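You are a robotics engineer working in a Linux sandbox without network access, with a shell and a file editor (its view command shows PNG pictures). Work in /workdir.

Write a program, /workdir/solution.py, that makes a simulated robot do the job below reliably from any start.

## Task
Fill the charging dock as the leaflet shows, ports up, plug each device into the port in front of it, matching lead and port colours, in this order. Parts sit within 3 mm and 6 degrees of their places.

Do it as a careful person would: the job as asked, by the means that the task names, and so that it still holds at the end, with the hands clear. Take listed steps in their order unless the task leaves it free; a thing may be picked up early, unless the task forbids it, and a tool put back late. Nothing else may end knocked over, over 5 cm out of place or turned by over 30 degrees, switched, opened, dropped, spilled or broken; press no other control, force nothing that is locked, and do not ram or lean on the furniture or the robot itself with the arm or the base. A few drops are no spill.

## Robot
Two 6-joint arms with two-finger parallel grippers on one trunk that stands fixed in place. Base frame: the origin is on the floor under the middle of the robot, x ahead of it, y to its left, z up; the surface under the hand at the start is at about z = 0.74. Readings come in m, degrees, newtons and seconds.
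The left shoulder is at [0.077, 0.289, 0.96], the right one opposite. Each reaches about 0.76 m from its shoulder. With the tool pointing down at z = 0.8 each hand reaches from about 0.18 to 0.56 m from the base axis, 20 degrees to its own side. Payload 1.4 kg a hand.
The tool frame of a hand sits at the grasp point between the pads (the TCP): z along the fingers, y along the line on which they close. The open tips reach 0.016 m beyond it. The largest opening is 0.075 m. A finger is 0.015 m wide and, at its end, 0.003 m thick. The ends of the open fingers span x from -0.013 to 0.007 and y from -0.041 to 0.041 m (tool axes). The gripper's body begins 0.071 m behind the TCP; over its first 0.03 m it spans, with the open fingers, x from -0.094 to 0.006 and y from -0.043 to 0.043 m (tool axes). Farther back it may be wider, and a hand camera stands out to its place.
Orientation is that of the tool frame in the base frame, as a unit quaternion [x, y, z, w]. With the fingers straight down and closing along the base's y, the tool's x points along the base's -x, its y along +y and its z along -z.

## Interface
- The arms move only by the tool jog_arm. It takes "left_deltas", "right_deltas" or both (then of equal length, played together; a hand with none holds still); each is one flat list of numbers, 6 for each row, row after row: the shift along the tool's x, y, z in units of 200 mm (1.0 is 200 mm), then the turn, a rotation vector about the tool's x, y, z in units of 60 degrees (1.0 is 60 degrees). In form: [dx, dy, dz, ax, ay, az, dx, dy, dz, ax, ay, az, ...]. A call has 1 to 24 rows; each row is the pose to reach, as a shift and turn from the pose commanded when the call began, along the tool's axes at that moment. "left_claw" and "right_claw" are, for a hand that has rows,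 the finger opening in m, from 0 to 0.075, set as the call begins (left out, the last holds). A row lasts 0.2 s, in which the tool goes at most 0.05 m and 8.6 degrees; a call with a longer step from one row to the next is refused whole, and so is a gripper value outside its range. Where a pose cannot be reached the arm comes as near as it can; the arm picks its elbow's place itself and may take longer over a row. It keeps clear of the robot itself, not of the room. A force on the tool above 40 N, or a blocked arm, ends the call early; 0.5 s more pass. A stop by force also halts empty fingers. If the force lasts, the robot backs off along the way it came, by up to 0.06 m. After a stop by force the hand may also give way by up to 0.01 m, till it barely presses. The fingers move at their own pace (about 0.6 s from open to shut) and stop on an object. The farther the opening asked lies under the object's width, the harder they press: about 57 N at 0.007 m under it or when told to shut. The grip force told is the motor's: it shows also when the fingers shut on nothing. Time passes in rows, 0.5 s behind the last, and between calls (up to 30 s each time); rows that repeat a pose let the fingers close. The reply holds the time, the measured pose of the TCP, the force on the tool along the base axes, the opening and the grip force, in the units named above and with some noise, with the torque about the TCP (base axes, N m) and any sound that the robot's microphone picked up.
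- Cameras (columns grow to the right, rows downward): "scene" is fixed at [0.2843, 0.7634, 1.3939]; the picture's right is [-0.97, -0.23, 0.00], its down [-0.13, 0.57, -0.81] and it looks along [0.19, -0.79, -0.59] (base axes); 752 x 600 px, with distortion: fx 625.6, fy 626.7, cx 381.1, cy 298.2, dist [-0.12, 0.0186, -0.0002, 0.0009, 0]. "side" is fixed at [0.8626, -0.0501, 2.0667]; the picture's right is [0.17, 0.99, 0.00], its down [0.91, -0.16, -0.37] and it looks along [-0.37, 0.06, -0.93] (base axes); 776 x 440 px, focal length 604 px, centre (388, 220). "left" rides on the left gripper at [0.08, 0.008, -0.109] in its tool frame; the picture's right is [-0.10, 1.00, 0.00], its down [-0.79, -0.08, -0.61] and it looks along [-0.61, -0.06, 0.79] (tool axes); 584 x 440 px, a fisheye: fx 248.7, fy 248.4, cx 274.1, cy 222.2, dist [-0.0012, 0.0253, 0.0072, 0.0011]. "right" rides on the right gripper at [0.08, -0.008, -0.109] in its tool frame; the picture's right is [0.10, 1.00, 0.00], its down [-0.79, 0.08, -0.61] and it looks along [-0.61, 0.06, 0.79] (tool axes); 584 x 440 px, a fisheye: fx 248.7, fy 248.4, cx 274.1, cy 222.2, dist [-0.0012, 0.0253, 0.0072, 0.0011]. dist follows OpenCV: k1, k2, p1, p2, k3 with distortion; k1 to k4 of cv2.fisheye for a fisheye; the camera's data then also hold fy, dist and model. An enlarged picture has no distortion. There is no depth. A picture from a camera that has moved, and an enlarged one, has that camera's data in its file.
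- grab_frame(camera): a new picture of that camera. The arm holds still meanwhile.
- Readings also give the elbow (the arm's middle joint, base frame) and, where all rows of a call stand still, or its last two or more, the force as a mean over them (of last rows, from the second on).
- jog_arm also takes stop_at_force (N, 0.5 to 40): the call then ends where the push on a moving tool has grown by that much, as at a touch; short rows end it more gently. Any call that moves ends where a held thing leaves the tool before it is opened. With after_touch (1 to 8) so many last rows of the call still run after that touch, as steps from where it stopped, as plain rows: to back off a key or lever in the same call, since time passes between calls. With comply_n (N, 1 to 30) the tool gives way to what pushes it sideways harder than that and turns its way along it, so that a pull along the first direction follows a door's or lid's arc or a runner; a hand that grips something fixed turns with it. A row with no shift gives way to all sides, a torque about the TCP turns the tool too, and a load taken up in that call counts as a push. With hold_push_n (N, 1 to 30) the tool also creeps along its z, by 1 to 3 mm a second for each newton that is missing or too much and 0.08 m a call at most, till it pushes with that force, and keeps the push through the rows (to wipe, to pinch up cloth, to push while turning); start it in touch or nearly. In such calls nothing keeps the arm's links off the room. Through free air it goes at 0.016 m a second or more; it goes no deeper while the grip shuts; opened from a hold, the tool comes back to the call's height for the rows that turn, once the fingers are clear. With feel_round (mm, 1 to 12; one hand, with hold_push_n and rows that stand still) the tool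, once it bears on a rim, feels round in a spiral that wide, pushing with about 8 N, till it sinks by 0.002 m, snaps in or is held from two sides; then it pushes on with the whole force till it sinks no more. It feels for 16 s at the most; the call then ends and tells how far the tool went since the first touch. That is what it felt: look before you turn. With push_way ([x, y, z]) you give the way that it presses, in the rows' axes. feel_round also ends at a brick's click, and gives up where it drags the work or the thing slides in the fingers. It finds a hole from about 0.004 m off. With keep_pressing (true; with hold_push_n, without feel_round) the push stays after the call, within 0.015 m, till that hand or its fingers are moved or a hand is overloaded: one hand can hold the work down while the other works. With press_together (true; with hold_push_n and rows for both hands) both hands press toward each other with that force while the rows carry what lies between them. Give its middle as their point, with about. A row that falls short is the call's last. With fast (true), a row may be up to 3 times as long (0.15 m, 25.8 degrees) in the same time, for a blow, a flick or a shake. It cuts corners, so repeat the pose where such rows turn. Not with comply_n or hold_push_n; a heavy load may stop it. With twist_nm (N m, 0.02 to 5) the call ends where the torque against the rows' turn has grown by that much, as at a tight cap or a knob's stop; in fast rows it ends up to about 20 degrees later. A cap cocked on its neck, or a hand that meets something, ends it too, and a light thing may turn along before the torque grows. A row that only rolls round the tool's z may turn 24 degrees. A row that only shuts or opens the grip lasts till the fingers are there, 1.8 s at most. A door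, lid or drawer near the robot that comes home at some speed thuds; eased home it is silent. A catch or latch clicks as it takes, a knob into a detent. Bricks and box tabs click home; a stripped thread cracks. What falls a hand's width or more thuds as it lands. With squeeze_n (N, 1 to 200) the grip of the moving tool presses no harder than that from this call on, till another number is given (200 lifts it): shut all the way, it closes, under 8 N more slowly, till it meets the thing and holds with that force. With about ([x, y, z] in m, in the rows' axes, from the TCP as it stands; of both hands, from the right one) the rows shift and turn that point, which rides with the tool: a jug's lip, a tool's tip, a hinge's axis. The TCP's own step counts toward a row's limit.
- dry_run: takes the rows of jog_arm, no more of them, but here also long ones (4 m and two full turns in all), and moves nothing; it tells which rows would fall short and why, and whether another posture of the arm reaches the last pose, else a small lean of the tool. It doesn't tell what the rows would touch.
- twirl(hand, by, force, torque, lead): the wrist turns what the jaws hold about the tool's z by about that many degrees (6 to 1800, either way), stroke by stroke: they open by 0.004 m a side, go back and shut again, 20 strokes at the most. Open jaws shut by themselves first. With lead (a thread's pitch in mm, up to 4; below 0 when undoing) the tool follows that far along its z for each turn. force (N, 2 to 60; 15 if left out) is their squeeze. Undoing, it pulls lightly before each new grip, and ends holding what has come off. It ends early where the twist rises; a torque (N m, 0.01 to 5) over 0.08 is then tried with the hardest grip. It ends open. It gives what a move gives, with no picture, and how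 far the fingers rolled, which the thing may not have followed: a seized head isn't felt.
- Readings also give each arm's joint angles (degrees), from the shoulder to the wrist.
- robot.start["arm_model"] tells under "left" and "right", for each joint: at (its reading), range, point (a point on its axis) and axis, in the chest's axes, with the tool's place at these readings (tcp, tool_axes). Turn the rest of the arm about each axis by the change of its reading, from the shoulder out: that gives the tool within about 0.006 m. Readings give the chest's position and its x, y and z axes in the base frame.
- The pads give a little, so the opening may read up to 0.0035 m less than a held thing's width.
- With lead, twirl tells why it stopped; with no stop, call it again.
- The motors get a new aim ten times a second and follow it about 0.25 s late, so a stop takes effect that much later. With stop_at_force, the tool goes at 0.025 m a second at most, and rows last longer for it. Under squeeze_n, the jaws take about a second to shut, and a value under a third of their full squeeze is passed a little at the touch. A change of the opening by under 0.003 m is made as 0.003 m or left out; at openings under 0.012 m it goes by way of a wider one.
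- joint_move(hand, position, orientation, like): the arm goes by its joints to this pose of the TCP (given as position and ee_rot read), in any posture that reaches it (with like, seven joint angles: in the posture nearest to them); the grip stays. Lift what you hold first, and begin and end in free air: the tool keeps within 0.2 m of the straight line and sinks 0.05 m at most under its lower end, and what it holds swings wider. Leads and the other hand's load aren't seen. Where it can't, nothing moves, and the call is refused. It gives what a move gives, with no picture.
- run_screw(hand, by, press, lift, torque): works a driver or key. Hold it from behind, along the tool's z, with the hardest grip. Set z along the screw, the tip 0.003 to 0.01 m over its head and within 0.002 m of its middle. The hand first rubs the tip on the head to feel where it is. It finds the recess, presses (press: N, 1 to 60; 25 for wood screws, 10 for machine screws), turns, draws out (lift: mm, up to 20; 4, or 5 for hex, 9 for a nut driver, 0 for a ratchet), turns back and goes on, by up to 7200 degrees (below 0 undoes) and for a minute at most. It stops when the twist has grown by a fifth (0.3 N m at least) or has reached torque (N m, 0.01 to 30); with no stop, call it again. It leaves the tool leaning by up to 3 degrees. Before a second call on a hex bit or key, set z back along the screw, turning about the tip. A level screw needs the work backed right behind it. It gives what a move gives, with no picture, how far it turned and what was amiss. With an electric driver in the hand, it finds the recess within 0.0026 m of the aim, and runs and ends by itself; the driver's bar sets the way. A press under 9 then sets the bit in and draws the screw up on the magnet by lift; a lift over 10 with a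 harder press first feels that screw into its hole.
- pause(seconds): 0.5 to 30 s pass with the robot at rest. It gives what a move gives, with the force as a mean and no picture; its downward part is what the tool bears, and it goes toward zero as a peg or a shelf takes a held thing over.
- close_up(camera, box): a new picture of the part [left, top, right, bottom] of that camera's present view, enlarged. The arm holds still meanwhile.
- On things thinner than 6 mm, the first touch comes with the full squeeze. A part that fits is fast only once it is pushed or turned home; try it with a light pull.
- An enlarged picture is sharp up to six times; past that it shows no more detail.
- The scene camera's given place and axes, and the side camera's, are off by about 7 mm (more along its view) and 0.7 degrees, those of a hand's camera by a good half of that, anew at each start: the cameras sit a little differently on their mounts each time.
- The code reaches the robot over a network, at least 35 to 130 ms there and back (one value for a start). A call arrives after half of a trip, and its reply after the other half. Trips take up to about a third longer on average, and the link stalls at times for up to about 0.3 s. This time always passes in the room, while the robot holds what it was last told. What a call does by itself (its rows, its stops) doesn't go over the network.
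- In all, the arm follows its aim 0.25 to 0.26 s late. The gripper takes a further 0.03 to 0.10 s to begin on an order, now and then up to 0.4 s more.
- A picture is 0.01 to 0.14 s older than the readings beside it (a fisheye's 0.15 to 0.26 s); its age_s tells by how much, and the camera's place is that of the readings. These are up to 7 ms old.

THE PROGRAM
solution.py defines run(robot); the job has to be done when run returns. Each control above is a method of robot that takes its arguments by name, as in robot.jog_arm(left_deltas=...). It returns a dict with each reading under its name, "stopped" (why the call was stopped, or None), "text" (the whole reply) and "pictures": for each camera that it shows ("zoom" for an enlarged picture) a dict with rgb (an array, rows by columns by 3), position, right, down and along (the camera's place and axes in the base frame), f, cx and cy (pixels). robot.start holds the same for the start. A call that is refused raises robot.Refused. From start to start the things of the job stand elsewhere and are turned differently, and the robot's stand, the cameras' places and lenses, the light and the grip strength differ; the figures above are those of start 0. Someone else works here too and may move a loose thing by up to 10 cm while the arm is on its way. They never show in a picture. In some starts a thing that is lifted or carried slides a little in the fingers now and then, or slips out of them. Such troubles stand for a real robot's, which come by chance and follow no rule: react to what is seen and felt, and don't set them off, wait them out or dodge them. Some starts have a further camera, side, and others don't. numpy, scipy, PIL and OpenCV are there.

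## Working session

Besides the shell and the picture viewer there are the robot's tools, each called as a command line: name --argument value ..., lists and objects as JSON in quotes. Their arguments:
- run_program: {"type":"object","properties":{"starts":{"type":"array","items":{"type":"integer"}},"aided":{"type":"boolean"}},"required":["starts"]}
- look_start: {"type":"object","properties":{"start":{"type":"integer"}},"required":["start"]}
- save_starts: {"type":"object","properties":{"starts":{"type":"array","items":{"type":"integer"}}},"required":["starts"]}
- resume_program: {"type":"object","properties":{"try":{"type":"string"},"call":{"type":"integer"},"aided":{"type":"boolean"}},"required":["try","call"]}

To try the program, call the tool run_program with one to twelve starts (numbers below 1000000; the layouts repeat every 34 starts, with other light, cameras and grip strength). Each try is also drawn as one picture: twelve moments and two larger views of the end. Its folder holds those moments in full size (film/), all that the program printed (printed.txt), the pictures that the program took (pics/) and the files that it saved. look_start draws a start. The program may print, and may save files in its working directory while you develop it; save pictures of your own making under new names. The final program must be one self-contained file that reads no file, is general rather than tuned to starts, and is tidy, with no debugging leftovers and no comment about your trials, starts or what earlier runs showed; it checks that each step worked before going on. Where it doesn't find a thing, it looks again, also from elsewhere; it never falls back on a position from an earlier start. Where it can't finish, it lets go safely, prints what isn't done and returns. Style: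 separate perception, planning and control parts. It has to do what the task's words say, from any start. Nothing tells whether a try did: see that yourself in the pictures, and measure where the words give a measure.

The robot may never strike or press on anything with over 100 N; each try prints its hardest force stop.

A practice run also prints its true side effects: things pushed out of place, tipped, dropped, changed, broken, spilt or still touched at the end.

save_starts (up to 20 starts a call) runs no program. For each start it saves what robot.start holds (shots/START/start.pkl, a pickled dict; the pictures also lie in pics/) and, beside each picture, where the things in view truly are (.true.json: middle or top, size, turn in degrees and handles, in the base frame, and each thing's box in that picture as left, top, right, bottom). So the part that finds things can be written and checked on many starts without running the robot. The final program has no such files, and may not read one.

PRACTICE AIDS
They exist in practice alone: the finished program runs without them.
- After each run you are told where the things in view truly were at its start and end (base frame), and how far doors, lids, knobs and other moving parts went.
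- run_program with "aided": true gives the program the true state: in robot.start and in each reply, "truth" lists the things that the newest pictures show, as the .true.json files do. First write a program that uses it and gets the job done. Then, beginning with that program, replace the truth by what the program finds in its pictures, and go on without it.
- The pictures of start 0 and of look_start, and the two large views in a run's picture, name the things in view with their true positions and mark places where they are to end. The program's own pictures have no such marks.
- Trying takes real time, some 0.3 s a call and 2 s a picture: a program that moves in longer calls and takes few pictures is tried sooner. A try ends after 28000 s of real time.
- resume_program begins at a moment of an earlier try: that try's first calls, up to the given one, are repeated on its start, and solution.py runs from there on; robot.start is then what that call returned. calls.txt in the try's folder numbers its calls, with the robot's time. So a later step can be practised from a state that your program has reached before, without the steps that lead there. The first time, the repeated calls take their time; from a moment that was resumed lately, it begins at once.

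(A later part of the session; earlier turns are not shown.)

```bash
cd /workdir; cat src/72_eyes.py
```

```text
# ======================================================================
# Control: looking
# ======================================================================

KINDRED = {"grey": "white", "wood": "yellow"}
DOCK_PATTERN = lattice((-0.06, 0.05), (-0.11, 0.11), [0])


class FixedCamera:
    """A camera of the room."""

    def __init__(self, robot, name, arms):
        self.robot, self.name, self.arms = robot, name, arms
        self.lens = View(robot.start["pictures"][name])
        self.error = np.eye(4)

    def posed(self, picture):
        view = View(picture, self.lens.table)
        view.frame = self.error @ view.told
        view.blockers = self.ready().blockers
        return view

    def ready(self):
        """The camera as it is now, for telling what it would see."""
        self.lens.frame = self.error @ self.lens.told
        self.lens.blockers = [solid for arm in self.arms for solid in arm.solids()]
        return self.lens

    def glance(self):
        return self.posed(self.robot.grab_frame(camera=self.name)["pictures"][self.name])

    def look(self, points, margin=6):
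        box = self.ready().box_around(points, margin)
        return self.posed(self.robot.close_up(camera=self.name, box=box)["pictures"]["zoom"])

    def register(self, dock):
        """Corrects the camera's pose by the dock."""
        view = self.look(apply(dock, DOCK_PATTERN), 25)
        model = DOCK_EDGES.placed(inverse(view.frame) @ dock)
        seen = search_dock(view)[1]
        start = view.frame if seen is None else seen @ inverse(dock) @ view.frame
        fit = fit_pose([view], lambda *_: model, view.frame, spreads([8, 8, 12], 1.0), (7 * MM, *FINE_REACHES), start)
        print("register", self.name, fit.support, gap(view.frame, fit.frame) * U)
        if fit.support > 0.35:
            self.error = view.frame @ inverse(fit.frame) @ self.error


class Eyes:
    """Brings cameras to bear on things, and keeps them calibrated."""

    def __init__(self, robot, arms, scene):
        self.arms, self.scene = arms, scene
        self.fixed = [FixedCamera(robot, name, arms) for name in ("scene", "side") if name in robot.start["pictures"]]

    def park(self, arm):
        rest = pose((0.24, arm.chain.side * 0.52, 0.99), hand_rotation(arm.chain.side * 30, 10))
        if apart(arm.tool, rest)[0] > 0.04:
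            if not self.scene.surveyed:
                arm.rise(self.scene.obstacles())
            arm.travel(rest, self.scene.obstacles())

    def call(self, arm):
        """Clears the table for one arm."""
        self.park(arm.partner)

    def dock_in(self, view):
        """The dock's fit in a view, without any guess."""
        score, frame = search_dock(view)
        if score < 0.9:
            return Fit(frame, np.zeros((6, 6)), 0.0, 0)
        return fit_pose([view], lambda *_: DOCK_EDGES, frame, spreads([15, 15, 1], [0.3, 0.3, 4]), (6 * MM, *FINE_REACHES[:3]))

    def find_dock(self):
        def views():
            yield from (camera.glance() for camera in self.fixed)
            for arm, y in itertools.product(self.arms[::-1], (-0.1, 0.1, -0.3)):
                yield from (arm.glance() for _ in self.tour(arm, np.array([0.48, y, TABLE_Z]), (0.3, 0.42), 50, 1))

        for view in views():
            fit = self.dock_in(view)
            if fit.support > 0.5:
                self.scene.set_dock(flat_pose(*fit.frame[:2, 3], TABLE_Z + DOCK_SIZE[2], yaw_of(fit.frame)))
                return
        raise Setback("the dock is nowhere to be seen")

    def tour(self, arm, target, distances, elevation, count, subject=()):
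        """Brings a hand's camera to look at a point, time after time, from sides that differ as much as they can."""
        obstacles = self.scene.obstacles()
        tools = arm.planner.viewpoints(target, distances, obstacles, arm.opening, elevation)
        eyes = (tools @ arm.calibration.mount)[:, :3, 3]
        clear = in_sight(target, eyes, [solid for solid in self.scene.solids(*subject) if solid.distance(target) > 0], -MM)
        if not clear.any():
            return
        self.call(arm)
        tools, sights = tools[clear], unit(eyes[clear] - target)
        angles = arm.chain.solve(tools)[0] * Planner.EFFORT
        effort = lambda: np.linalg.norm(angles - arm.chain.solve(arm.tool)[0] * Planner.EFFORT, axis=-1)
        traits = np.c_[sights, angles / 120]
        chosen = [np.argmin(effort() / 400 - sights[:, 2])]
        while len(chosen) < min(count, len(tools)):
            chosen.append(np.linalg.norm(traits[:, None] - traits[chosen], axis=-1).min(1).argmax())
        while chosen:
            tool = tools[chosen.pop(0)]
            if arm.planner.slack(tool) > 2:
                arm.travel(tool, obstacles)
                yield
            chosen.sort(key=effort().__getitem__)

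    def seat_camera(self, arm):
        """Measures how the camera sits on the hand, by the fingers."""
        for opening in (0.02, WIDE_OPEN):
            arm.set_fingers(opening)
            view = arm.look(apply(arm.tool, lattice([0.007], np.array([-1, 1]) * (opening / 2 + 0.012), (0.02, -0.035))))
            view.frame, view.blockers = np.eye(4), []
            fit = fit_pose([view], lambda *_: finger_edges(arm.opening), inverse(arm.calibration.mount),
                           spreads(5, 0.6), (8 * MM, 6 * MM, *FINE_REACHES))
            if fit.support > 0.6:
                carry = adjoint(inverse(fit.frame))
                arm.calibration.add_seat(inverse(fit.frame), carry.T @ fit.information @ carry)

    def sight_dock(self, arm):
        """Learns where the hand truly is from one picture of the dock."""
        dock = self.scene.dock
        view = arm.look(apply(dock, DOCK_PATTERN), 15)
        starts = (search_dock(view, rise * MM)[1] for rise in (0, 10, -10, 20, -20))
        for start in itertools.chain([dock], starts):
            fit = fit_pose([view], lambda *_: DOCK_EDGES, dock, spreads(30, 8), (6 * MM, *FINE_REACHES), start)
            if fit.support > 0.62:
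                print("sight", round(fit.support, 2), gap(dock, fit.frame) * U)
                arm.calibration.add_sighting(arm.reading, dock @ inverse(fit.frame) @ view.frame, dock, fit.information)
                return
        print("sight failed")

    def calibrate(self, arm):
        self.seat_camera(arm)
        target = self.scene.dock[:3, 3] + 0.02 * Z + 0.04 * arm.chain.side * Y
        for count in (8, 4, 4):
            for _ in self.tour(arm, target, (0.22, 0.34), 30, count):
                self.sight_dock(arm)
            if len(arm.calibration.sightings) >= 6:
                return
        raise Setback(f"the {arm.name} hand's camera does not make out the dock")

    def overview(self, arms):
        """Wide pictures from above of the table before some arms."""
        views = []
        for arm in sorted(arms, key=lambda arm: abs(arm.tool[1, 3])):
            arm.rise(self.scene.obstacles())
            for x, y in ((0.36, 0.0), (0.52, 0.1), (0.52, 0.35), (0.33, 0.35)):
                target = np.array([x, y * arm.chain.side, TABLE_Z + 0.04])
                views += [arm.glance() for _ in self.tour(arm, target, (0.28, 0.42), 48, 1, self.scene.parts)]
        self.park(arm)
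        views += [camera.glance() for camera in self.fixed]
        return views

    def evidence(self, views, part):
        others = [other for other in self.scene.parts if other is not part and other.frame is not None]
        tint = part.shape.body.tint
        alike = [other.solid for other in others if KINDRED.get(other.shape.body.tint, other.shape.body.tint) == KINDRED.get(tint, tint)]
        alike += [Solid.box(lead.port.frame @ pose(lead.port.depth * Z), RING_SIZE) for lead in self.scene.leads if lead.colour == tint]
        veils = ("grey", "black") if part is self.scene.rack else ()
        return [Evidence(view, tint, self.scene.solids(part), alike + self.scene.stand, veils) for view in views]

    def find_rack(self, views):
        """Finds the rack, and by what stands in it which way round it is."""
        scene = self.scene
        found = search(RACK, self.evidence(views, scene.rack), (*TABLE_AREA[0], TABLE_Z + 6 * MM),
                       (*TABLE_AREA[1], TABLE_Z + RACK.size[2]), STANDING)
        if not found or found[0][0] < 0.15:
            raise Setback("the rack is nowhere to be seen")
        contents = {part: part.place.seat for part in scene.within(scene.rack_slots)}
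        frames = found[0][1] @ HALF_TURNS
        scores = sum((agreement(part.shape, frames @ seat, self.evidence(views, part), 4 * MM)
                      for part, seat in contents.items() if part.shape is not DIVIDER), np.zeros(2))
        members = [(RACK, np.eye(4))] + [(part.shape, seat) for part, seat in contents.items()]

        def model(view, frame):
            solids = [shape.solid(frame @ seat) for shape, seat in members]
            return Edges.join([shape_edges(shape, view, frame @ seat, solids[:k] + solids[k + 1:] + scene.solids()).placed(seat)
                               for k, (shape, seat) in enumerate(members)])

        fit = fit_pose(views, model, frames[scores.argmax()], spreads([8, 8, 0.1], [0.01, 0.01, 3]), (9 * MM, 6 * MM, 4 * MM, 3 * MM))
        print("rack", round(found[0][0], 2), round(fit.support, 2), fit.frame[:3, 3] * 1000, yaw_of(fit.frame))
        scene.set_rack(fit.frame)

    def likely_poses(self, views, part):
        """Searches the whole table for a part, first as it would stand, then in any pose. Gives merits and poses."""
        evidence, shape, found = self.evidence(views, part), part.shape, []
        corners = (*TABLE_AREA[0], TABLE_Z + 3 * MM), (*TABLE_AREA[1], TABLE_Z + shape.size[2])
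        for stances in (STANDING, LYING)[shape is DIVIDER:]:
            for score, frame, _ in search(shape, evidence, *corners, stances, tumbling=stances is LYING):
                fit = fit_part(views, shape, frame, pose(apply(frame, shape.body.centre)), spreads([6, 6, 0.5], [0.3, 0.3, 8]),
                               self.scene.solids(part), WIDE_REACHES[1:4])
                found.append((score + fit.support * min(fit.count / 300, 1), fit.frame))
            found.sort(key=lambda entry: -entry[0])
            if found and found[0][0] > 0.9:
                break
        print("find", shape.name, [(round(f[0], 2), f[1][:3, 3] * 1000) for f in found[:3]])
        return found

    def find(self, views, part):
        for merit, frame in self.likely_poses(views, part)[:4]:
            part.frame = frame
            if (merit > 0.9 and part.standing) or self.confirm(part, 3):
                return
        part.frame = None
        raise Setback(f"the {part.shape.name} is nowhere to be seen")

    def survey(self):
        """Finds the rack and all dividers and devices that are not in the dock."""
        scene = self.scene
        views = self.overview(self.arms)
        loose = [part for part in scene.devices[::-1] + scene.dividers if not part.depth]
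        for part in [scene.rack, *loose, *scene.within(scene.rack_slots)]:
            part.frame = None
        self.find_rack(views)
        for part in loose:
            self.find(views, part)
        for view in views[::-1]:
            scene.note_bare(view)
        scene.surveyed = True

    def close_views(self, target, half_width, count):
        """Close pictures, from above and from several sides, of what lies around a point."""
        around, views = target + CUBE * (2 * half_width, 2 * half_width, 0.02), []
        arms = sorted(self.arms, key=lambda arm: arm.chain.side * (0.1 - target[1]))
        for (farthest, elevation), arm in itertools.product(((0.23, 52), (0.33, 36)), arms):
            if len(views) < 2:
                tour = self.tour(arm, target, half_width + np.array([0.13, farthest]), elevation, count - len(views), self.scene.plugs)
                views += [arm.look(around) for _ in tour]
        return views

    def plug_options(self, lead, spot):
        """Takes a close look at a spot. Gives merit, pose and plug for each way in which a lost plug may lie there."""
        views, solids = self.close_views(spot, 0.055, 2), self.scene.solids()
        for plug in lead.lost_plugs if views else ():
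            for merit, frame in plug_poses(plug.shape, views, self.evidence(views, plug), spot, solids):
                spine = apply(frame, np.c_[[0.1, 0.5, 1.0]] * plug.shape.size[2] * Z)
                room = np.min([spine[:, 2] - TABLE_Z + 2 * MM] + [solid.distance(spine) for solid in solids])
                if lead.place_at(plug, frame) or room > -MM:
                    for view in views: NOTES.append(("option", view.call, plug.shape.name, frame, merit))
                    yield merit, frame, plug

    def sweeps(self, lead):
        """Sets of pictures, each with the corners of the room that it is good for: at a lead's haunts, then everywhere."""
        for middle, half_width in lead.haunts:
            low, high = middle[:2] + np.c_[[-1.2, 1.2]] * half_width
            yield self.close_views(middle, half_width, 3), (*low, TABLE_Z + 4 * MM), (*high, middle[2] + 0.08)
        for arms in (self.arms[1:], self.arms):
            yield self.overview(arms), (*TABLE_AREA[0], TABLE_Z + 4 * MM), (*TABLE_AREA[1], TABLE_Z + 0.07)

    def find_plugs(self, lead):
        """Searches for a lead's loose plugs, farther and farther afield and less and less choosy."""
        lead.stir()
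        options, least_merit = [], 1.12 if lead.colour == "white" else 1.3
        for views, low, high in self.sweeps(lead):
            looked_at = []
            for view in views[::-1]:
                self.scene.note_bare(view)
            for spot in blobs(lead.narrow.shape, self.evidence(views, lead.lost_plugs[0]), low, high, 5):
                if lead.can_reach(spot) and all(np.linalg.norm(spot - other) > 0.03 for other in looked_at):
                    looked_at.append(spot)
                    print("  spot", lead.colour, spot * 1000)
                    options += self.plug_options(lead, spot)
                    if lead.adopt(options, least_merit):
                        return
            least_merit = max(least_merit - 0.11, 0.98)
            if lead.adopt(options, least_merit):
                return

    def find_cord(self, lead):
        """Points at which a lead's cord lies free on the table behind its loose plugs, and its direction there."""
        behind = [plug.middle + 0.09 * unit(plug.frame[:3, 2] * (1, 1, 0)) for plug in lead.loose_plugs if plug.frame is not None]
        middle = np.r_[np.mean(behind, 0)[:2], TABLE_Z] if behind else None
        views = behind and self.close_views(middle, 0.11, 3)
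        if not views:
            return [], []
        points, yaws = cord_points(views, lead.colour, middle - 0.13, middle + 0.13, self.scene.solids())
        behind_plugs = lead.distance_to_tips(points) > 0.055
        return points[behind_plugs], yaws[behind_plugs]

    def anchored(self, view, place, others, shift_mm):
        """Sets a view right by a device's socket, or else by the edges around a place. Tells how well that went, from 0 to 1."""
        by_edges = lambda: float(anchor(view, self.scene.landmarks(place, view), others, shift_mm))
        return (anchor_at_socket(view, place.mouth, others, 3.0) or by_edges() / 2) if place.is_socket else by_edges()

    def post_watcher(self, hold, place):
        """Brings the free hand's camera to where it sees a held plug and its port from the side, each time from another."""
        arm, target, scene = hold.arm.partner, place.mouth[:3, 3], self.scene
        holder = [solid.placed(pose(target - hold.frame[:3, 3] + 4 * MM * Z)) for solid in hold.arm.solids()]
        tools = np.concatenate([arm.planner.viewpoints(target, distances, scene.obstacles() + holder + hold.arm.solids(), arm.opening, 24)
                                for distances in ((0.23, 0.3), (0.28, 0.36))])
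        eyes = (tools @ arm.calibration.mount)[:, :3, 3]
        points = target + lattice((-0.005, 0.005), [0], (0.002, 0.008))
        clear = np.all([in_sight(point, eyes, scene.solids() + holder) for point in points], 0)
        if clear.any():
            tools, eyes, sights = tools[clear], eyes[clear], unit(eyes[clear] - target)
            costs = np.abs(np.abs(sights @ hold.arm.tool[:3, 1]) - 0.85) + 0.5 * np.abs(sights[:, 2] - 0.52) + 0.5 / arm.planner.slack(tools)
            costs -= 0.4 * np.mean([in_sight(point, eyes, scene.solids() + scene.stalks()) for point in [*points, *(points + 0.012 * Z)]], 0)
            costs += sum(0.3 * np.exp(-np.sum((sights - tried) ** 2, 1) / 0.2 ** 2) for tried in hold.watched_from)
            hold.watched_from += (sights[costs.argmin()],)
            print("  WATCH", len(clear), clear.sum(), sights[costs.argmin()], costs.min().round(2))
            with contextlib.suppress(Setback):
                arm.travel(tools[costs.argmin()], scene.obstacles())

    def side_views(self, cameras, shape, frame, place):
        """Pictures from those of some cameras that see a part's lower end and what it is to go into, each with how well."""
        scene, skin = self.scene, shape.skin()
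        points = apply(frame, skin)
        for camera in cameras:
            if camera.ready().sees(points[skin[:, 2] < (0.3 if shape.is_plug else 0.5) * shape.size[2]], scene.solids()).mean() > 0.5:
                view = camera.look(points, 20)
                clarity = self.anchored(view, place, [*scene.solids(place.host), shape.solid(frame)], 2.0)
                if clarity:
                    yield view, clarity

    def measure(self, arm, part, shift_mm=6.0):
        """Takes a close look at a part that isn't held, and updates its pose. Tells whether it was seen."""
        scene, shape, place = self.scene, part.shape, part.place
        others = scene.solids(part)
        view = arm.look(apply(part.frame, shape.skin()), 22 if part.depth else 12)
        pivot, prior = pose(part.middle), spreads([shift_mm, shift_mm, 2.5], [0.6, 0.6, shift_mm])
        slack = prior * 1.5 if place or part.standing else spreads(1.5 * shift_mm, 8)
        if part.is_loose_plug:
            pivot, prior, slack = plug_pivot(shape, part.frame), spreads([4, 4, 0.6], [8, 2, 6]), spreads([5, 5, 0.6], [20, 2, 10])
        elif part.depth and self.anchored(view, place, scene.solids(place.host), min(shift_mm, 4.0)):
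            arm.trust(view)
            pivot, prior = place.frame @ pose(place.depth / 2 * Z), spreads([0.6, 0.6, 2.0 if shape.is_plug else 0.4], [2.5, 1.0, 1.0])
            slack = spreads([1, 1, 3], [4, 5, 2])
        fit = best_fit([view], shape, part.frame, pivot, prior, slack, others, 0.62 if part.depth and not shape.is_plug else 0.86)
        share = colour_share([view], shape, fit.frame, others)
        print("  measure", shape.name, round(fit.support, 2), fit.count, round(share, 2), gap(part.frame, fit.frame) * U)
        NOTES.append(("fit", view.call, shape.name, fit.frame))
        if fit.support < (0.72 if share < 0.4 else 0.55) or fit.count < 25:
            return False
        part.frame = port_up(view, shape, fit.frame, others) if shape.has_port else fit.frame
        return True

    def visits(self, part):
        """Gives an arm each time that its camera has been brought to another good view of a part."""
        target = apply(part.frame, (0, 0, 0.8 * part.shape.size[2]))
        for arm in sorted(self.arms, key=lambda arm: np.linalg.norm(arm.tool[:3, 3] - target)):
            yield from (arm for _ in self.tour(arm, target, (0.17, 0.32), 35, 3, [part]))

    def confirm(self, part, looks=1):
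        """Measures a part from wherever it can be seen well. Tells whether it is there."""
        sightings = (arm for arm in self.visits(part) if self.measure(arm, part))
        return len(list(itertools.islice(sightings, looks))) > 0

    def insist(self, part):
        """It is a setback if a part is not to be seen from anywhere at the place where it should be."""
        if not self.confirm(part):
            part.forget()
            raise Setback(f"the {part.shape.name} is not where it was")

    def sees_home(self, arm, part):
        """Whether a close look shows a part just where it was put in."""
        shape, place, others = part.shape, part.place, self.scene.solids(part)
        view = arm.look(apply(place.frame, shape.skin()), 30)
        anchor(view, self.scene.landmarks(place, view), self.scene.solids(place.host), 4.0)
        fit = fit_part([view], shape, place.frame, place.mouth, spreads([0.8, 0.8, 1.5], 1.5), others)
        least_support, leeway = (0.62, 2.2 * MM) if shape.is_plug else (0.3, 7 * MM)
        print("  seated", shape.name, round(fit.support, 2), round(colour_share([view], shape, fit.frame, others), 2), gap(place.frame, fit.frame) * U)
        NOTES.append(("fit", view.call, shape.name, fit.frame))
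        return fit.support > least_support and apart(place.frame, fit.frame)[0] < leeway and colour_share([view], shape, fit.frame, others) > 0.5

    def is_home(self, part):
        return any(self.sees_home(arm, part) for arm in self.visits(part))

    def lean_of(self, plug):
        """How far a device's plug is seen to be off its place, across the pocket, as the device leans."""
        scene, device = self.scene, plug.place.host
        around = np.vstack([apply(device.frame, device.shape.skin()), plug.tail])
        views = [camera.look(around, 25) for camera in self.fixed]
        views += [arm.look(around, 40) for arm in itertools.islice(self.visits(device), 2)]
        views = [view for view in views if self.anchored(view, device.place, scene.solids(), 3.0)] or views
        hinge, leans = device.frame @ pose(device.depth / 2 * Z), np.arange(-5, 5.1, 0.25)
        frames = hinge @ pose(rotation=turn(X, leans)) @ inverse(hinge) @ plug.frame
        scores = agreement(plug.shape, frames, self.evidence(views, plug), 2 * MM) - 0.01 * np.abs(leans)
        for e in self.evidence(views, plug): s_ = agreement(plug.shape, frames, [e], 2 * MM); print("  lean", e.view.call, leans[s_.argmax()], s_[::4])
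        return (inverse(plug.frame) @ frames[scores.argmax()])[1, 3] * plug.frame[:3, 1]

    def inspect(self):
        """Looks at every seated plug if one was heard to pop out, and forgets where that one was."""
        if any("pop" in arm.heard for arm in self.arms):
            for arm in self.arms:
                arm.heard.discard("pop")
            for plug in self.scene.plugs:
                if plug.snapped and not self.is_home(plug):
                    print("GONE", plug.shape.name)
                    plug.forget()

    def examine(self, hold):
        """Finds how a plug has settled in the fingers: it may have rolled or be pinched across its corners."""
        arm, shape = hold.arm, hold.part.shape
        view, options = arm.look(apply(hold.frame, shape.skin()), 40), []
        for grip in hold.grip.rolls(shape, arm.opening):
            guess = arm.tool @ inverse(grip.tool)
            pivot = pose(apply(guess, shape.body.centre), view.frame[:3, :3])
            fit = best_fit([view], shape, guess, pivot, spreads(0.5, 0.8), spreads([0.5, 4, 0.5], 3), [], 0.6, tries=3)
            options.append((fit.support, fit.frame if fit.support > 0.55 else guess, grip.width))
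        _, frame, width = max(options, key=lambda option: option[0])
        print("  examine", round(arm.opening * 1000, 1), np.array([option[0] for option in options]), gap(hold.frame, frame) * U)
        NOTES.append(("fit", view.call, shape.name, frame))
        hold.grip = replace(hold.grip, width=width)
        hold.seen_at(frame)

    def spot(self, hold, guess):
        """Where the free hand's camera sees a plug that the other hand holds out; the guess if it doesn't make it out."""
        shape, middle = hold.part.shape, pose(hold.part.shape.body.centre)
        view = hold.arm.partner.look(apply(guess, shape.skin()), 22)
        pivot = pose(apply(guess, shape.body.centre), view.frame[:3, :3])
        rig = [solid.placed(hold.grip.tool) for solid in gripper_solids(hold.grip.width)]
        view.blockers = hold.arm.partner.solids()[-len(rig):]
        fit = best_fit([view], replace(shape, cover=rig), guess, pivot, spreads([3, 3, 0.6], [1.2, 1.2, 2]),
                       spreads([4, 4, 0.6], [2, 2, 5]), [], 0.7)
        print("  offered", round(fit.support, 2), fit.count, gap(pivot, fit.frame @ inverse(guess) @ pivot) * U)
        NOTES.append(("fit", view.call, shape.name, fit.frame))
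        shift, angle = apart(hold.frame @ middle, fit.frame @ middle)
        plausible = shift < 9 * MM and angle < 12
        return fit.frame if fit.count >= 15 and fit.support > (0.4 if plausible else 0.75) else guess

    def gauge(self, hold, place):
        """Measures how a part sits in the hand and, near a deep place, where the hand is. Tells whether the place was seen."""
        scene, arm, shape = self.scene, hold.arm, hold.part.shape
        others = scene.solids()
        views = [arm.look(apply(hold.frame, shape.skin()), 40 if place.is_socket else 22)]
        hold.clarity = anchored = place.depth and self.anchored(views[0], place, [*scene.solids(place.host), shape.solid(hold.frame)], 3.0)
        if anchored:
            arm.trust(views[0])
        if place.depth and not shape.is_plug:
            views += [view for view, _ in self.side_views(self.fixed, shape, hold.frame, place)]
        prior = spreads([1.5, 0.4, 1.5], [0.8, 2, 0.8]) if len(views) > 1 else spreads([0.5, 0.4, 0.5], [0.8, 0.6, 0.8])
        fit = best_fit(views, shape, hold.frame, arm.tool @ pose(PAD), prior, spreads([4, 0.5, 4], [1, 9, 1]), others,
                       0.8 if len(views) > 1 else -1 if hold.sure else 0.6)
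        share = colour_share(views[:1], shape, fit.frame, others)
        print("  gauge", shape.name, len(views), round(fit.support, 2), fit.count, round(share, 2), gap(hold.frame, fit.frame) * U)
        for view in views: NOTES.append(("fit", view.call, shape.name, fit.frame))
        seen = fit.support > (0.6 if share < 0.35 and not shape.is_plug else 0.45)
        if seen:
            hold.seen_at(fit.frame)
        seen_from_side = shape.is_plug and self.gauge_from_side(hold, place, views[0])
        hold.sure = hold.sure or (seen and seen_from_side)
        if anchored and shape in WIDE_PLUGS:
            hiding = [*others, shape.solid(hold.frame)]
            print("  cord", cord_across_ring(views[0], place.mouth, hiding), cord_above_port(views[0], place.mouth, shape.body.tint, hiding))
            if max(cord_across_ring(views[0], place.mouth, hiding), cord_above_port(views[0], place.mouth, shape.body.tint, hiding)) > 0.06:
                hold.clarity = 0.0
        if anchored or hold.clarity > 0.8:
            hold.caught_in = None
        if not (seen or seen_from_side or hold.sure):
            raise Setback(f"the {shape.name} is not in the hand as it should be")
        return anchored

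    def gauge_from_side(self, hold, place, own):
        """Measures what the hand's own view tells badly: how far off the port is, and the plug's lean. Tells whether it could."""
        arm, shape, tip = hold.arm, hold.part.shape, hold.frame[:3, 3]
        sight = unit(tip - own.eye)
        across = unit(np.cross(arm.tool[:3, 1], sight))
        pivot = pose(tip, np.c_[across, np.cross(sight, across), sight])
        for view, clarity in self.side_views([arm.partner, *self.fixed], shape, hold.frame, place):
            fit = best_fit([view], shape, hold.frame, pivot, spreads([0.6, 0.3, 2.5], [0.3, 2.5, 0.3]),
                           spreads([0.6, 0.3, 4], [0.3, 7, 0.3]), self.scene.solids() + self.scene.stalks(), 0.7)
            print("  side", round(fit.support, 2), fit.count, gap(hold.frame, fit.frame) * U)
            NOTES.append(("fit", view.call, shape.name, fit.frame))
            hold.clarity = max(hold.clarity, clarity)
            if fit.support > 0.5:
                farther = (apply(fit.frame @ hold.grip.tool, PAD) - apply(arm.tool, PAD)) @ sight
                own.frame = shifted(own.frame, (farther - np.clip(farther / 2, -MM, MM)) * sight)
                arm.trust(own)
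                hold.seen_at(fit.frame)
                return True
        return False
```

```bash
cd /workdir; cat src/90_job.py src/54_plan.py src/50_kin.py
```

```text
# ======================================================================
# The job
# ======================================================================

class Job:
    PATIENCE, MOST_SECONDS = 10, 24000

    def __init__(self, robot):
        self.arms = [Arm(robot, name, chain) for name, chain in chains_of(robot.start).items()]
        self.arms[0].partner, self.arms[1].partner = self.arms[::-1]
        self.scene = Scene()
        self.eyes = Eyes(robot, self.arms, self.scene)
        self.hands = Hands(self.scene, self.eyes)
        self.began = time.monotonic()

    @property
    def is_late(self):
        return time.monotonic() - self.began > self.MOST_SECONDS

    @property
    def planners(self):
        return [arm.planner for arm in self.arms]

    def prepare(self):
        if self.scene.dock is None:
            for arm in self.arms:
                self.eyes.park(arm)
            self.eyes.find_dock()
            for camera in self.eyes.fixed:
                camera.register(self.scene.dock)
        for arm in self.arms:
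            if len(arm.calibration.sightings) < 6:
                self.eyes.calibrate(arm)
        self.scene.place_stand(np.mean([arm.calibration.displacement() for arm in self.arms], 0))
        if not self.scene.surveyed and self.hands.hold is None:
            self.eyes.survey()

    def cheapest(self, parts, goals, choose, good_enough, without=(), extra=[]):
        """The best choice for any of some parts, by way of more and more stopovers till one is good enough."""
        for relays in (0, 2, 3) if parts[0].shape.is_plug else (0, 1, 3):
            plans = (itinerary(self.scene, part, goals, relays, self.planners, self.scene.solids(part, *without) + extra) for part in parts)
            best = min(((*choose(plan), plan.part) for plan in plans), key=lambda choice: choice[0])
            if best[0] < (50 if relays else good_enough):
                break
        return best

    def make_room(self, parts, goal, waiting):
        """Moves a device that keeps the arms from some parts or from their goal: aside, or else into its pocket."""
        scene, points = self.scene, [goal.frame[:3, 3]] + [part.middle for part in parts]
        loose = [device for device in scene.devices if device.place not in scene.pockets and device not in parts + waiting]
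        loose.sort(key=lambda device: np.linalg.norm(device.middle - points, axis=1).min())
        pockets = {device: pocket for device, pocket in zip(scene.devices, scene.pockets) if device.depth or not scene.empty(scene.slots)}
        groups = [group for count in range(len(loose)) for group in itertools.combinations(loose, count + 1)]
        for group in sorted(groups, key=lambda group: any(device.depth for device in group)):
            moved = [device.shape.solid(pockets[device].frame) for device in group if device in pockets]
            for extra in (moved, [])[:1 + bool(moved)]:
                if np.isfinite(self.cheapest(parts, [goal], Itinerary.best_grip, 50, group, extra)[0]):
                    device = group[0]
                    print("ROOM", device.shape.name, len(group))
                    for_good = device.depth or (extra and device in pockets)
                    return self.deliver([device], [pockets[device]] if for_good else aside_places(scene, device, points), parts + waiting)
        raise Setback(f"no way for the {parts[0].shape.name}")

    def set_off(self, goals):
        """Puts the held part into a goal, or into the best place on the way there."""
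        hold = self.hands.hold
        choose = lambda plan: plan.best_place(self.arms.index(hold.arm), hold.grip, hold.arm.tool)
        cost, place, frame, _ = self.cheapest([hold.part], goals, choose, 9 if hold.part.shape.is_plug else 6)
        print("PUT", round(cost, 1), place in goals, frame[:3, 3] * 1000)
        if np.isinf(cost):
            raise Setback(f"no place for the {hold.part.shape.name}")
        if place.taking:
            print("PASS", hold.arm.name, frame[:3, 2], place.taking.tool[:3, 3] * 1000, place.taking.tool[:3, 2])
            self.hands.hand_over(frame, place.taking)
        else:
            self.hands.put(place, frame)

    def give_up_hold(self):
        """Sets the held part down on the table; a plug that is caught in its socket is left there."""
        scene, hold, part = self.scene, self.hands.hold, self.hands.hold.part
        if hold.caught_in:
            return self.hands.reseat(hold.caught_in)
        if part.shape.is_plug:
            scene.lead_of(part).haunt, places = scene.lead_of(part).lay_by, lay_bys(scene, part, hold.grip)
        else:
            places = table_places(part, [hold.frame[:3, :3]], spots_near(scene, part, hold.frame[:2, 3], 20), np.arange(0, 180, 30.0))
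        plan = Itinerary(part, places, [], 0, self.planners, scene.solids(part))
        cost, _, frame = plan.best_place(self.arms.index(hold.arm), hold.grip, hold.arm.tool)
        print("ASIDE", part.shape.name, round(cost, 1), frame[:3, 3] * 1000, frame[:3, 2])
        if np.isfinite(cost):
            self.hands.lay_aside(frame)
        elif not part.shape.is_plug:
            self.hands.let_down()

    def advance(self, parts, goals):
        """Takes one of some parts a step on its way to one of some places. Tells whether there is a way."""
        if self.hands.hold is not None and self.hands.hold.part not in parts:
            self.give_up_hold()
            raise Setback("another part was in hand")
        if self.hands.hold is None:
            cost, hand, grip, play, part = self.cheapest(parts, goals, Itinerary.best_grip, 11)
            if np.isinf(cost):
                return False
            print("PICK", part.shape.name, round(cost, 1), self.arms[hand].name, Rotation.from_matrix((part.grip_frame @ grip.tool)[:3, :3] @ DOWN).as_euler("ZYX", True), play)
            if not self.hands.seize(self.arms[hand], part, grip, play):
                return True
            if part.shape.is_plug and part.place in goals:
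                self.hands.reseat(part.place)
                return True
            self.hands.lift()
        self.set_off(goals)
        return True

    def deliver(self, parts, goals, waiting=[]):
        """Brings one of some parts into one of some places."""
        for _ in range(10):
            if any(part.sits_in(goals) for part in parts):
                return
            if not self.advance(parts, goals):
                self.make_room(parts, goals[0], waiting)
        raise Setback(f"the {parts[0].shape.name} does not get to its place")

    def fetch_early(self):
        """Brings closer any device that the dividers would cut off."""
        scene = self.scene
        fence = [DIVIDER.solid(slot.frame) for slot in scene.slots]
        for device, pocket in zip(scene.devices, scene.pockets):
            if not device.depth and np.isinf(self.cheapest([device], [pocket], Itinerary.best_grip, 50, scene.devices, fence)[0]):
                print("EARLY", device.shape.name)
                self.deliver([device], aside_places(scene, device, [scene.dock[:3, 3], scene.rack.middle]))

    def fill_dock(self):
        scene = self.scene
        if not scene.within(scene.slots):
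            self.fetch_early()
        for index in reversed(range(len(scene.slots))):
            self.deliver([part for part in scene.dividers if part.place not in scene.slots[index + 1:]], [scene.slots[index]])
        for pocket, device in zip(scene.pockets[::-1], scene.devices[::-1]):
            self.deliver([device], [pocket])

    def rearrange(self, lead):
        """Lays a lead down before the dock, or at least draws it closer. Tells whether there was a way to."""
        points, yaws = self.eyes.find_cord(lead)
        for arm in self.arms[::-1] if len(points) else ():
            for tug in tugs(self.scene, lead, arm.planner, points, yaws):
                print("TUG", len(points), tug[0][:3, 3] * 1000, Rotation.from_matrix(tug[0][:3, :3] @ DOWN).as_euler("ZYX", True), tug[2].hanging)
                self.hands.tug(arm, lead, *tug)
                return True
            for stroke in rakes(self.scene, lead, arm.planner, points, yaws):
                print("RAKE", len(points), stroke[0][:3, 3] * 1000, Rotation.from_matrix(stroke[0][:3, :3] @ DOWN).as_euler("ZYX", True))
                self.hands.rake(arm, lead, stroke)
                return True
        print("NOTUG", len(points))
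        return lead.wide.snapped and self.draw_out(lead)

    def draw_out(self, lead):
        """Frees a narrow plug that can't be found or got at, by lifting the whole lead by its wide one. Tells whether there is a way."""
        cost, hand, grip, play, _ = self.cheapest([lead.wide], [lead.port], Itinerary.best_grip, 50)
        print("DRAW", round(cost, 1))
        if np.isfinite(cost) and self.hands.seize(self.arms[hand], lead.wide, grip, play):
            self.hands.unplug()
            for tool in hoisting(lead, self.planners[hand], self.arms[hand].tool):
                self.arms[hand].travel(tool, self.scene.obstacles(), pace=0.4)
        return np.isfinite(cost)

    def straighten(self, plug):
        """Stands a device upright that the cord on its plug has tipped in its pocket."""
        for _ in range(3):
            lean, way = self.eyes.lean_of(plug), cage(self.scene, plug, self.planners)
            print("LEAN", lean * 1000, way is not None)
            if np.linalg.norm(lean) < 4.8 * MM or way is None:
                return
            self.hands.nudge(self.arms[way[0]], plug, way[1], -unit(lean))

    def locate(self, lead):
        """Finds a lead's lost plugs. One that stands in its port may be home already."""
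        self.eyes.find_plugs(lead)
        for plug, goal in lead.open_ends:
            plug.snapped = plug.place is goal and self.eyes.is_home(plug)

    def connect(self, lead):
        """Puts a lead's wide plug into the dock and its narrow one into the device."""
        device = lead.socket.host
        if lead.attempts % 3 == 2 and not lead.narrow.depth and self.hands.hold is None and not self.eyes.is_home(device):
            self.eyes.insist(device)
        lead.attempts += bool(lead.open_ends)
        for _ in range(18):
            if self.hands.hold is None:
                self.eyes.inspect()
                if lead.open_ends and lead.open_ends[0][0].frame is None:
                    self.locate(lead)
            if not lead.open_ends:
                return
            if self.is_late:
                break
            plug, goal = lead.open_ends[0]
            if self.hands.hold is None and plug.is_loose_plug:
                if (plug.frame is None or not lead.is_laid_out) and self.rearrange(lead):
                    continue
                if plug.frame is None:
                    raise Setback(f"the {plug.shape.name} is nowhere to be seen")
            if not self.advance([plug], [goal]) and not (plug.is_loose_plug and self.rearrange(lead)):
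                raise Setback(f"no way for the {plug.shape.name}")
        raise Setback(f"the {lead.colour} lead does not get to its place")

    def recover(self):
        """Takes stock after a setback."""
        scene, hands = self.scene, self.hands
        for arm in self.arms:
            arm.planner.mishaps.append(arm.tool)
        hands.take_stock()
        if hands.hold is not None and hands.hold.setbacks >= (1 if hands.hold.part.shape.is_plug else 2):
            self.give_up_hold()
        for lead in scene.leads:
            lead.stir()
        scene.surveyed = hands.hold is not None or all(part.shape.is_plug for part in scene.loose_ends())

    def work(self):
        self.prepare()
        self.fill_dock()
        held = self.hands.hold and self.hands.hold.part
        for lead in sorted(self.scene.leads, key=lambda lead: -1 if held in lead.loose_plugs else lead.attempts // 6):
            self.connect(lead)
        if not self.scene.loose_ends():
            self.straighten(self.scene.leads[0].narrow)
        for arm in self.arms:
            self.eyes.park(arm)
        self.eyes.inspect()

    def do(self):
        """Works till the job is done, or till setback follows setback without any headway."""
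        fewest, patience = np.inf, self.PATIENCE
        while patience and self.scene.loose_ends() and not self.is_late:
            try:
                self.work()
            except Setback as setback:
                print("SETBACK", setback)
                with contextlib.suppress(Setback):
                    self.recover()
            left = len(self.scene.loose_ends())
            fewest, patience = min(left, fewest), self.PATIENCE if left < fewest else patience - 1
        self.finish()
        SNAP(self)

    def finish(self):
        """Lets go of anything held, takes the hands away and tells what is not done."""
        for let_go in (self.give_up_hold, self.hands.let_down):
            if self.hands.hold is not None:
                with contextlib.suppress(Setback):
                    let_go()
        for arm in self.arms:
            with contextlib.suppress(Setback):
                self.eyes.park(arm)
        left = [part.shape.name for part in self.scene.loose_ends()]
        print("Not in place: " + ", ".join(left) if left else "The dock is filled and every device is plugged in.")


def run(robot):
    Job(robot).do()


# ======================================================================
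# Planning: keeping clear
# ======================================================================

PAD = np.array([0, 0, 8 * MM])


@dataclass
class Load:
    """What a hand carries: points in the tool frame, a length of lead that hangs down, and where a lead is tied."""
    points: np.ndarray
    hanging: float = 0.0
    tether: np.ndarray = None
    leash: float = 0.0

    def spare(self, tools):
        """How much farther from its tether the hand could go."""
        return np.inf if self.tether is None else self.leash - np.linalg.norm(tools[..., :3, 3] - self.tether, axis=-1)


NO_LOAD = Load(np.zeros((0, 3)))


def hand_spheres(openings):
    """Centres and radii of spheres that cover the hand at one or more openings, with least to spare at the fingertips."""
    groups = []
    for z, opening in itertools.product((15.5, 11, 6, 0, -6, -12, -19, -27, -35, -44, -53, -62, -71), np.ravel(openings)):
        points = np.vstack(finger_section(z, opening, 3 + int((16 - z) / 12)))
        groups.append((points / MM, np.clip((10 - z) / 12, 0, 5)))
    groups += [(lattice((-80, -56, -32, -8), (-36, -12, 12, 36), [-86]), 22), (lattice([-44], [0], (-120, -150, -185)), 40),
               (lattice(range(0, 80, 13), (-5, 5), [-118]), 10), (lattice([87], (-9, 9), [-118]), 19)]
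    return (np.vstack([points for points, _ in groups]) * MM,
            np.concatenate([np.full(len(points), radius) for points, radius in groups]) * MM)


class Planner:
    """Tests poses of one arm against the things around it and finds ways between them.

    `mishaps` are the poses in which the arm has had a setback.
    """

    MARGIN = 16 * MM
    EFFORT = np.array([1.0, 0.8, 0.6, 0.5, 0.5, 0.35])
    EXIT_SLOPES = np.array([0.15, 0.5, 0.15])

    def __init__(self, chain, calibration):
        self.chain, self.calibration = chain, calibration
        self.random, self.mishaps = np.random.default_rng(0), []

    def slack(self, tools):
        return self.chain.slack(self.calibration.reading_for(tools))

    def reluctance(self, tools):
        """A fee for poses like those of earlier mishaps."""
        gaps = (apart(mishap, tools) for mishap in self.mishaps)
        return sum((3.0 * (distance < 0.05) * (angle < 20) for distance, angle in gaps), np.zeros(tools.shape[:-2]))

    def toward(self, start, goal):
        """As much of the short way from one pose to another as is within reach. The turn is given up before the shift."""
        start, goal = start @ pose(PAD), goal @ pose(PAD)
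        shares = np.repeat([(1, 1), (1, 0.6), (1, 0.3), (1, 0), (0.5, 0), (0, 0)], 3, 1)
        tools = nudged(start, shares * gap(start, goal)) @ pose(-PAD)
        return tools[np.minimum(self.slack(tools), 3).argmax()]

    def solids(self, tool, opening):
        """The arm's links, its wrist and then its gripper at a pose."""
        joints, axes, _ = self.calibration.bent(self.calibration.posture(self.calibration.reading_for(tool)))
        crossing = (tool @ self.chain.crossing)[:3]
        bones = [*joints[:4], crossing, crossing + 0.055 * self.chain.side * axes[4]]
        rods = [Solid.rod(start, end, 0.09) for start, end in zip(bones, bones[1:])]
        return rods + [solid.placed(tool) for solid in [*WRIST_SOLIDS, *gripper_solids(opening)]]

    def rooms(self, tools, obstacles, opening, load=NO_LOAD):
        """How far the arm and its load stay from the table and the solids, from the canopies and from the end of the leash."""
        hand, radii = hand_spheres(opening)
        joints, axes, _ = self.chain.links(self.chain.solve(tools)[0])
        forearm = joints[:, 2:3] + np.linspace(0.4, 1, 4)[:, None] * (joints[:, 3:4] - joints[:, 2:3])
        motor = (tools @ self.chain.crossing)[:, None, :3] + 0.06 * self.chain.side * axes[:, 4:5]
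        lead = tools[:, None, :3, 3] - np.arange(load.hanging - 0.025, 0, -0.02)[:, None] * Z
        centres = np.concatenate([apply(tools, np.vstack([hand, load.points])), forearm, motor, lead], 1)
        radii = np.r_[radii, np.zeros(len(load.points)), np.full(5, 0.047), np.full(lead.shape[1], 0.025)]
        radii = np.broadcast_to(radii, centres.shape[:2])
        hard, soft = centres[..., 2] - TABLE_Z - radii, np.full(radii.shape, np.inf)
        for obstacle in obstacles:
            low, high = obstacle.corners.min(0), obstacle.corners.max(0)
            near = np.maximum(low - centres, centres - high).max(-1) < radii + 2 * self.MARGIN
            room = soft if isinstance(obstacle, Canopy) else hard
            room[near] = np.minimum(room[near], obstacle.distance(centres[near]) - radii[near])
        return np.minimum(np.broadcast_arrays(hard.min(1), soft.min(1), load.spare(tools)), 2 * self.MARGIN).T

    def clearance(self, tools, obstacles, opening, load=NO_LOAD):
        return self.rooms(tools, obstacles, opening, load).min(1)

    def sweep(self, start, goal, step, degrees):
        """Tool poses on the straight way between two sets of joint angles, without the first."""
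        coarse = self.chain.forward(np.linspace(start, goal, 13))
        distance, angle = apart(coarse[:-1], coarse[1:])
        count = int(12 * max(distance.max() / step, angle.max() / degrees)) + 1
        return self.chain.forward(np.linspace(start, goal, count + 1)[1:])

    def route(self, start, goal, obstacles, opening, load=NO_LOAD):
        """Joint angles of the corners of a free way between two tool poses. It brushes cords only if it has to."""
        if self.slack(goal) < 0 or load.spare(goal) < -0.04:
            raise Setback("a pose is out of reach")
        solids = [obstacle for obstacle in obstacles if isinstance(obstacle, Solid)]
        for heeded, scatter in ((obstacles, 0.6), (obstacles, 1.0), (solids, 0.6), (solids, 1.0), (solids, 1.5), (solids, 1.5)):
            corners = self.find_way(np.array([start, goal]), scatter, heeded, opening, load)
            if corners is not None:
                if heeded is solids and len(solids) < len(obstacles): print("  BRUSH", start[:3, 3] * 1000, goal[:3, 3] * 1000)
                return corners
        raise Setback("no free way for the arm")

    def find_way(self, ends, scatter, *setting):
        """The shortest way between two poses, by some random stopovers, on which the room grows as it leaves either end."""
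        tight, end_slack = self.rooms(ends, *setting)[:, None], self.slack(ends).min()

        def free(a, b):
            tools = self.sweep(a, b, 12 * MM, 4.0)
            reach = np.array([distance + 0.002 * angle for distance, angle in (apart(end, tools) for end in ends)])
            needed = np.minimum(self.MARGIN, np.min(tight + self.EXIT_SLOPES * reach[..., None], 0)) - np.array([1.5, 8, 8]) * MM
            return self.slack(tools).min() > min(1.0, end_slack - 0.5) and np.all(self.rooms(tools, *setting) > needed)

        nodes = self.chain.solve(ends)[0]
        if free(*nodes):
            return nodes
        nodes = np.vstack([nodes, self.stopovers(ends, scatter, *setting)])
        cost = np.linalg.norm((nodes[:, None] - nodes) * self.EFFORT, axis=-1) + 8.0
        cost[0, 1] = cost[1, 0] = 0
        known = set()
        for _ in range(120):
            lengths, before = dijkstra(cost, indices=1, return_predecessors=True)
            if np.isinf(lengths[0]):
                break
            path = [0]
            while path[-1] != 1:
                path.append(before[path[-1]])
            for a, b in zip(path, path[1:]):
                if (a, b) not in known and not free(nodes[a], nodes[b]):
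                    cost[a, b] = cost[b, a] = 0
                    break
                known.add((a, b))
            else:
                return nodes[path]
        return None

    def stopovers(self, ends, scatter, *setting):
        """Free postures above both ends of a way and around its middle."""
        lifts = lattice((0, -0.03, -0.07, -0.12), [0], (0.025, 0.05, 0.09, 0.14, 0.2))
        above = np.concatenate([shifted(end, lifts) for end in ends])
        a, b = self.chain.solve(ends)[0]
        angles = a + self.random.random((300, 1)) * (b - a)
        angles += scatter * (self.random.normal(size=(300, 6)) * (8, 12, 14, 18, 10, 18) + (0, -10, 0, -8, 0, 0))
        tools = np.concatenate([above, self.chain.forward(np.clip(angles, *self.chain.limits.T))])
        tools = tools[self.slack(tools) > 3]
        return self.chain.solve(tools[self.clearance(tools, *setting) > self.MARGIN][:80])[0]

    def viewpoints(self, target, distances, solids, opening, elevation):
        """Free tool poses from which the camera looks down on a point, ahead of the fingers."""
        count = 2500
        draw = lambda low, high: self.random.uniform(low, high, count)
        bearing = heading(target - self.chain.root)
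        rotations = turn(Z, bearing) @ turn(X, draw(-30, 30)) @ hand_rotation(draw(-85, 85) - 0.4 * bearing, draw(-20, 55))
        sights = dot(rotations, (turn(-Y, draw(-2, 22)) @ Z)[:, None])
        eyes = target - sights * draw(*distances)[:, None]
        tools = pose(eyes - rotations @ self.calibration.mount[:3, 3], rotations)
        tools = tools[(self.slack(tools) > 7) & (-sights[:, 2] > np.sin(np.radians(elevation)))][:400]
        return tools[self.clearance(tools, solids, opening) > self.MARGIN] if len(tools) else tools


# ======================================================================
# Planning: the arm's kinematics
# ======================================================================

JOINTS = [0, 1, 3, 4, 5, 6]
JOINT_STIFFNESS = np.array([154.0, 180.0, 209.0, 12.6, 13.4, 14.0])
DOWN = np.diag([-1.0, 1.0, -1.0])


def hand_rotation(yaw=0.0, tilt=0.0):
    """Fingers down and camera toward the robot, then tilted fingers-forward, then yawed."""
    return turn(Z, yaw) @ turn(-Y, tilt) @ DOWN


class Chain:
    """Forward and inverse kinematics of one arm. Angles are in degrees."""

    def __init__(self, model, chest):
        self.home = np.array(model["at"])[JOINTS]
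        self.limits = np.array(model["range"])[JOINTS]
        self.points = apply(chest, np.array(model["point"])[JOINTS])
        self.axes = unit(np.array(model["axis"])[JOINTS] @ chest[:3, :3].T)
        self.tool = chest @ pose(model["tcp"], Rotation.from_matrix(np.array(model["tool_axes"]).T).as_matrix())
        self.twists = pose(np.cross(self.points, self.axes), cross_matrix(self.axes)) - np.diag([0, 0, 0, 1])
        self.side = np.sign(self.points[0, 1])
        base, shoulder, elbow, wrist, knuckle, flange = self.points
        crossing = flange + self.axes[5] * np.dot(knuckle - flange, self.axes[5])
        self.crossing = np.r_[apply(inverse(self.tool), crossing), 1]
        self.root = np.r_[base[:2], shoulder[2]]
        self.lengths = np.linalg.norm([shoulder - self.root, elbow - shoulder, wrist - elbow, crossing - wrist], axis=1)
        self.zero = np.zeros(6)
        self.zero = self.home - self.solve(self.tool)[0]

    def links(self, angles):
        """Points and axes of the joints, and the pose of the tool."""
        changes = np.radians(angles - self.home)[..., None, None]
        steps = np.eye(4) + np.sin(changes) * self.twists + (1 - np.cos(changes)) * (self.twists @ self.twists)
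        frames = np.stack(list(itertools.accumulate(np.moveaxis(steps, -3, 0), np.matmul)), -3)
        points = dot(frames[..., :3, :3], self.points[:, None]) + frames[..., :3, 3]
        return points, dot(frames[..., :3, :3], self.axes[:, None]), frames[..., 5, :, :] @ self.tool

    def forward(self, angles):
        return self.links(angles)[2]

    def solve(self, tool):
        """Joint angles for a tool pose, and how many metres are left before the arm is stretched."""
        offset, upper, lower, drop = self.lengths
        crossing = (tool @ self.crossing)[..., :3] - self.root
        bearing = np.arctan2(crossing[..., 1], crossing[..., 0])
        out = unit(crossing * (1, 1, 0))
        tool_x, tool_y, tool_z = (tool[..., :3, k] for k in range(3))
        pitch = np.arctan2(dot(tool_z, out), tool_z[..., 2]) % (2 * np.pi)
        swing = np.arcsin(np.clip(dot(tool_z, np.cross(Z, out)), -1, 1))
        hinge = np.cos(pitch)[..., None] * out - np.sin(pitch)[..., None] * Z
        roll = np.arctan2(dot(hinge, tool_y), dot(hinge, tool_x))
        far = dot(crossing, out) - offset - drop * np.sin(pitch)
        high = crossing[..., 2] - drop * np.cos(pitch)
        span = np.hypot(far, high)
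        bend = np.arccos(np.clip((span ** 2 - upper ** 2 - lower ** 2) / (2 * upper * lower), -1, 1))
        lean = np.arctan2(far, high) - np.arctan2(lower * np.sin(bend), upper + lower * np.cos(bend))
        angles = [-self.side * bearing, lean, bend, pitch - lean - bend, self.side * swing, self.side * roll]
        return np.degrees(np.stack(angles, -1)) + self.zero, upper + lower - span

    def bearing(self, tool, point, forces):
        """The aims at which the soft joints keep the tool at a pose while it pushes at a point with each of some forces."""
        angles = self.solve(tool)[0]
        points, axes, model = self.links(angles)
        aims = angles + np.degrees(forces @ np.cross(axes, point - points).T / JOINT_STIFFNESS)
        aims = np.clip(aims, np.minimum(self.limits[:, 0] + 4, angles), np.maximum(self.limits[:, 1] - 4, angles))
        return self.forward(aims) @ inverse(model) @ tool

    def drawn_in(self, tools, least_spare):
        """The poses, moved toward the shoulder where the arm would be all but stretched."""
        angles, spare = self.solve(tools)
        points = self.links(angles)[0]
        return shifted(tools, np.maximum(least_spare - spare, 0)[..., None] * unit(points[..., 1, :] - points[..., 3, :]))

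    def slack(self, tool):
        """Room to the nearest limit: degrees of a joint, or millimetres of stretch."""
        angles, spare = self.solve(tool)
        return np.minimum(np.minimum(angles - self.limits[:, 0], self.limits[:, 1] - angles).min(-1), spare / MM)


def chains_of(start):
    chest = pose(start["chest position"], Rotation.from_matrix(np.array(start["chest axes"]).T).as_matrix())
    return {hand: Chain(start["arm_model"][hand], chest) for hand in ("left", "right")}
```

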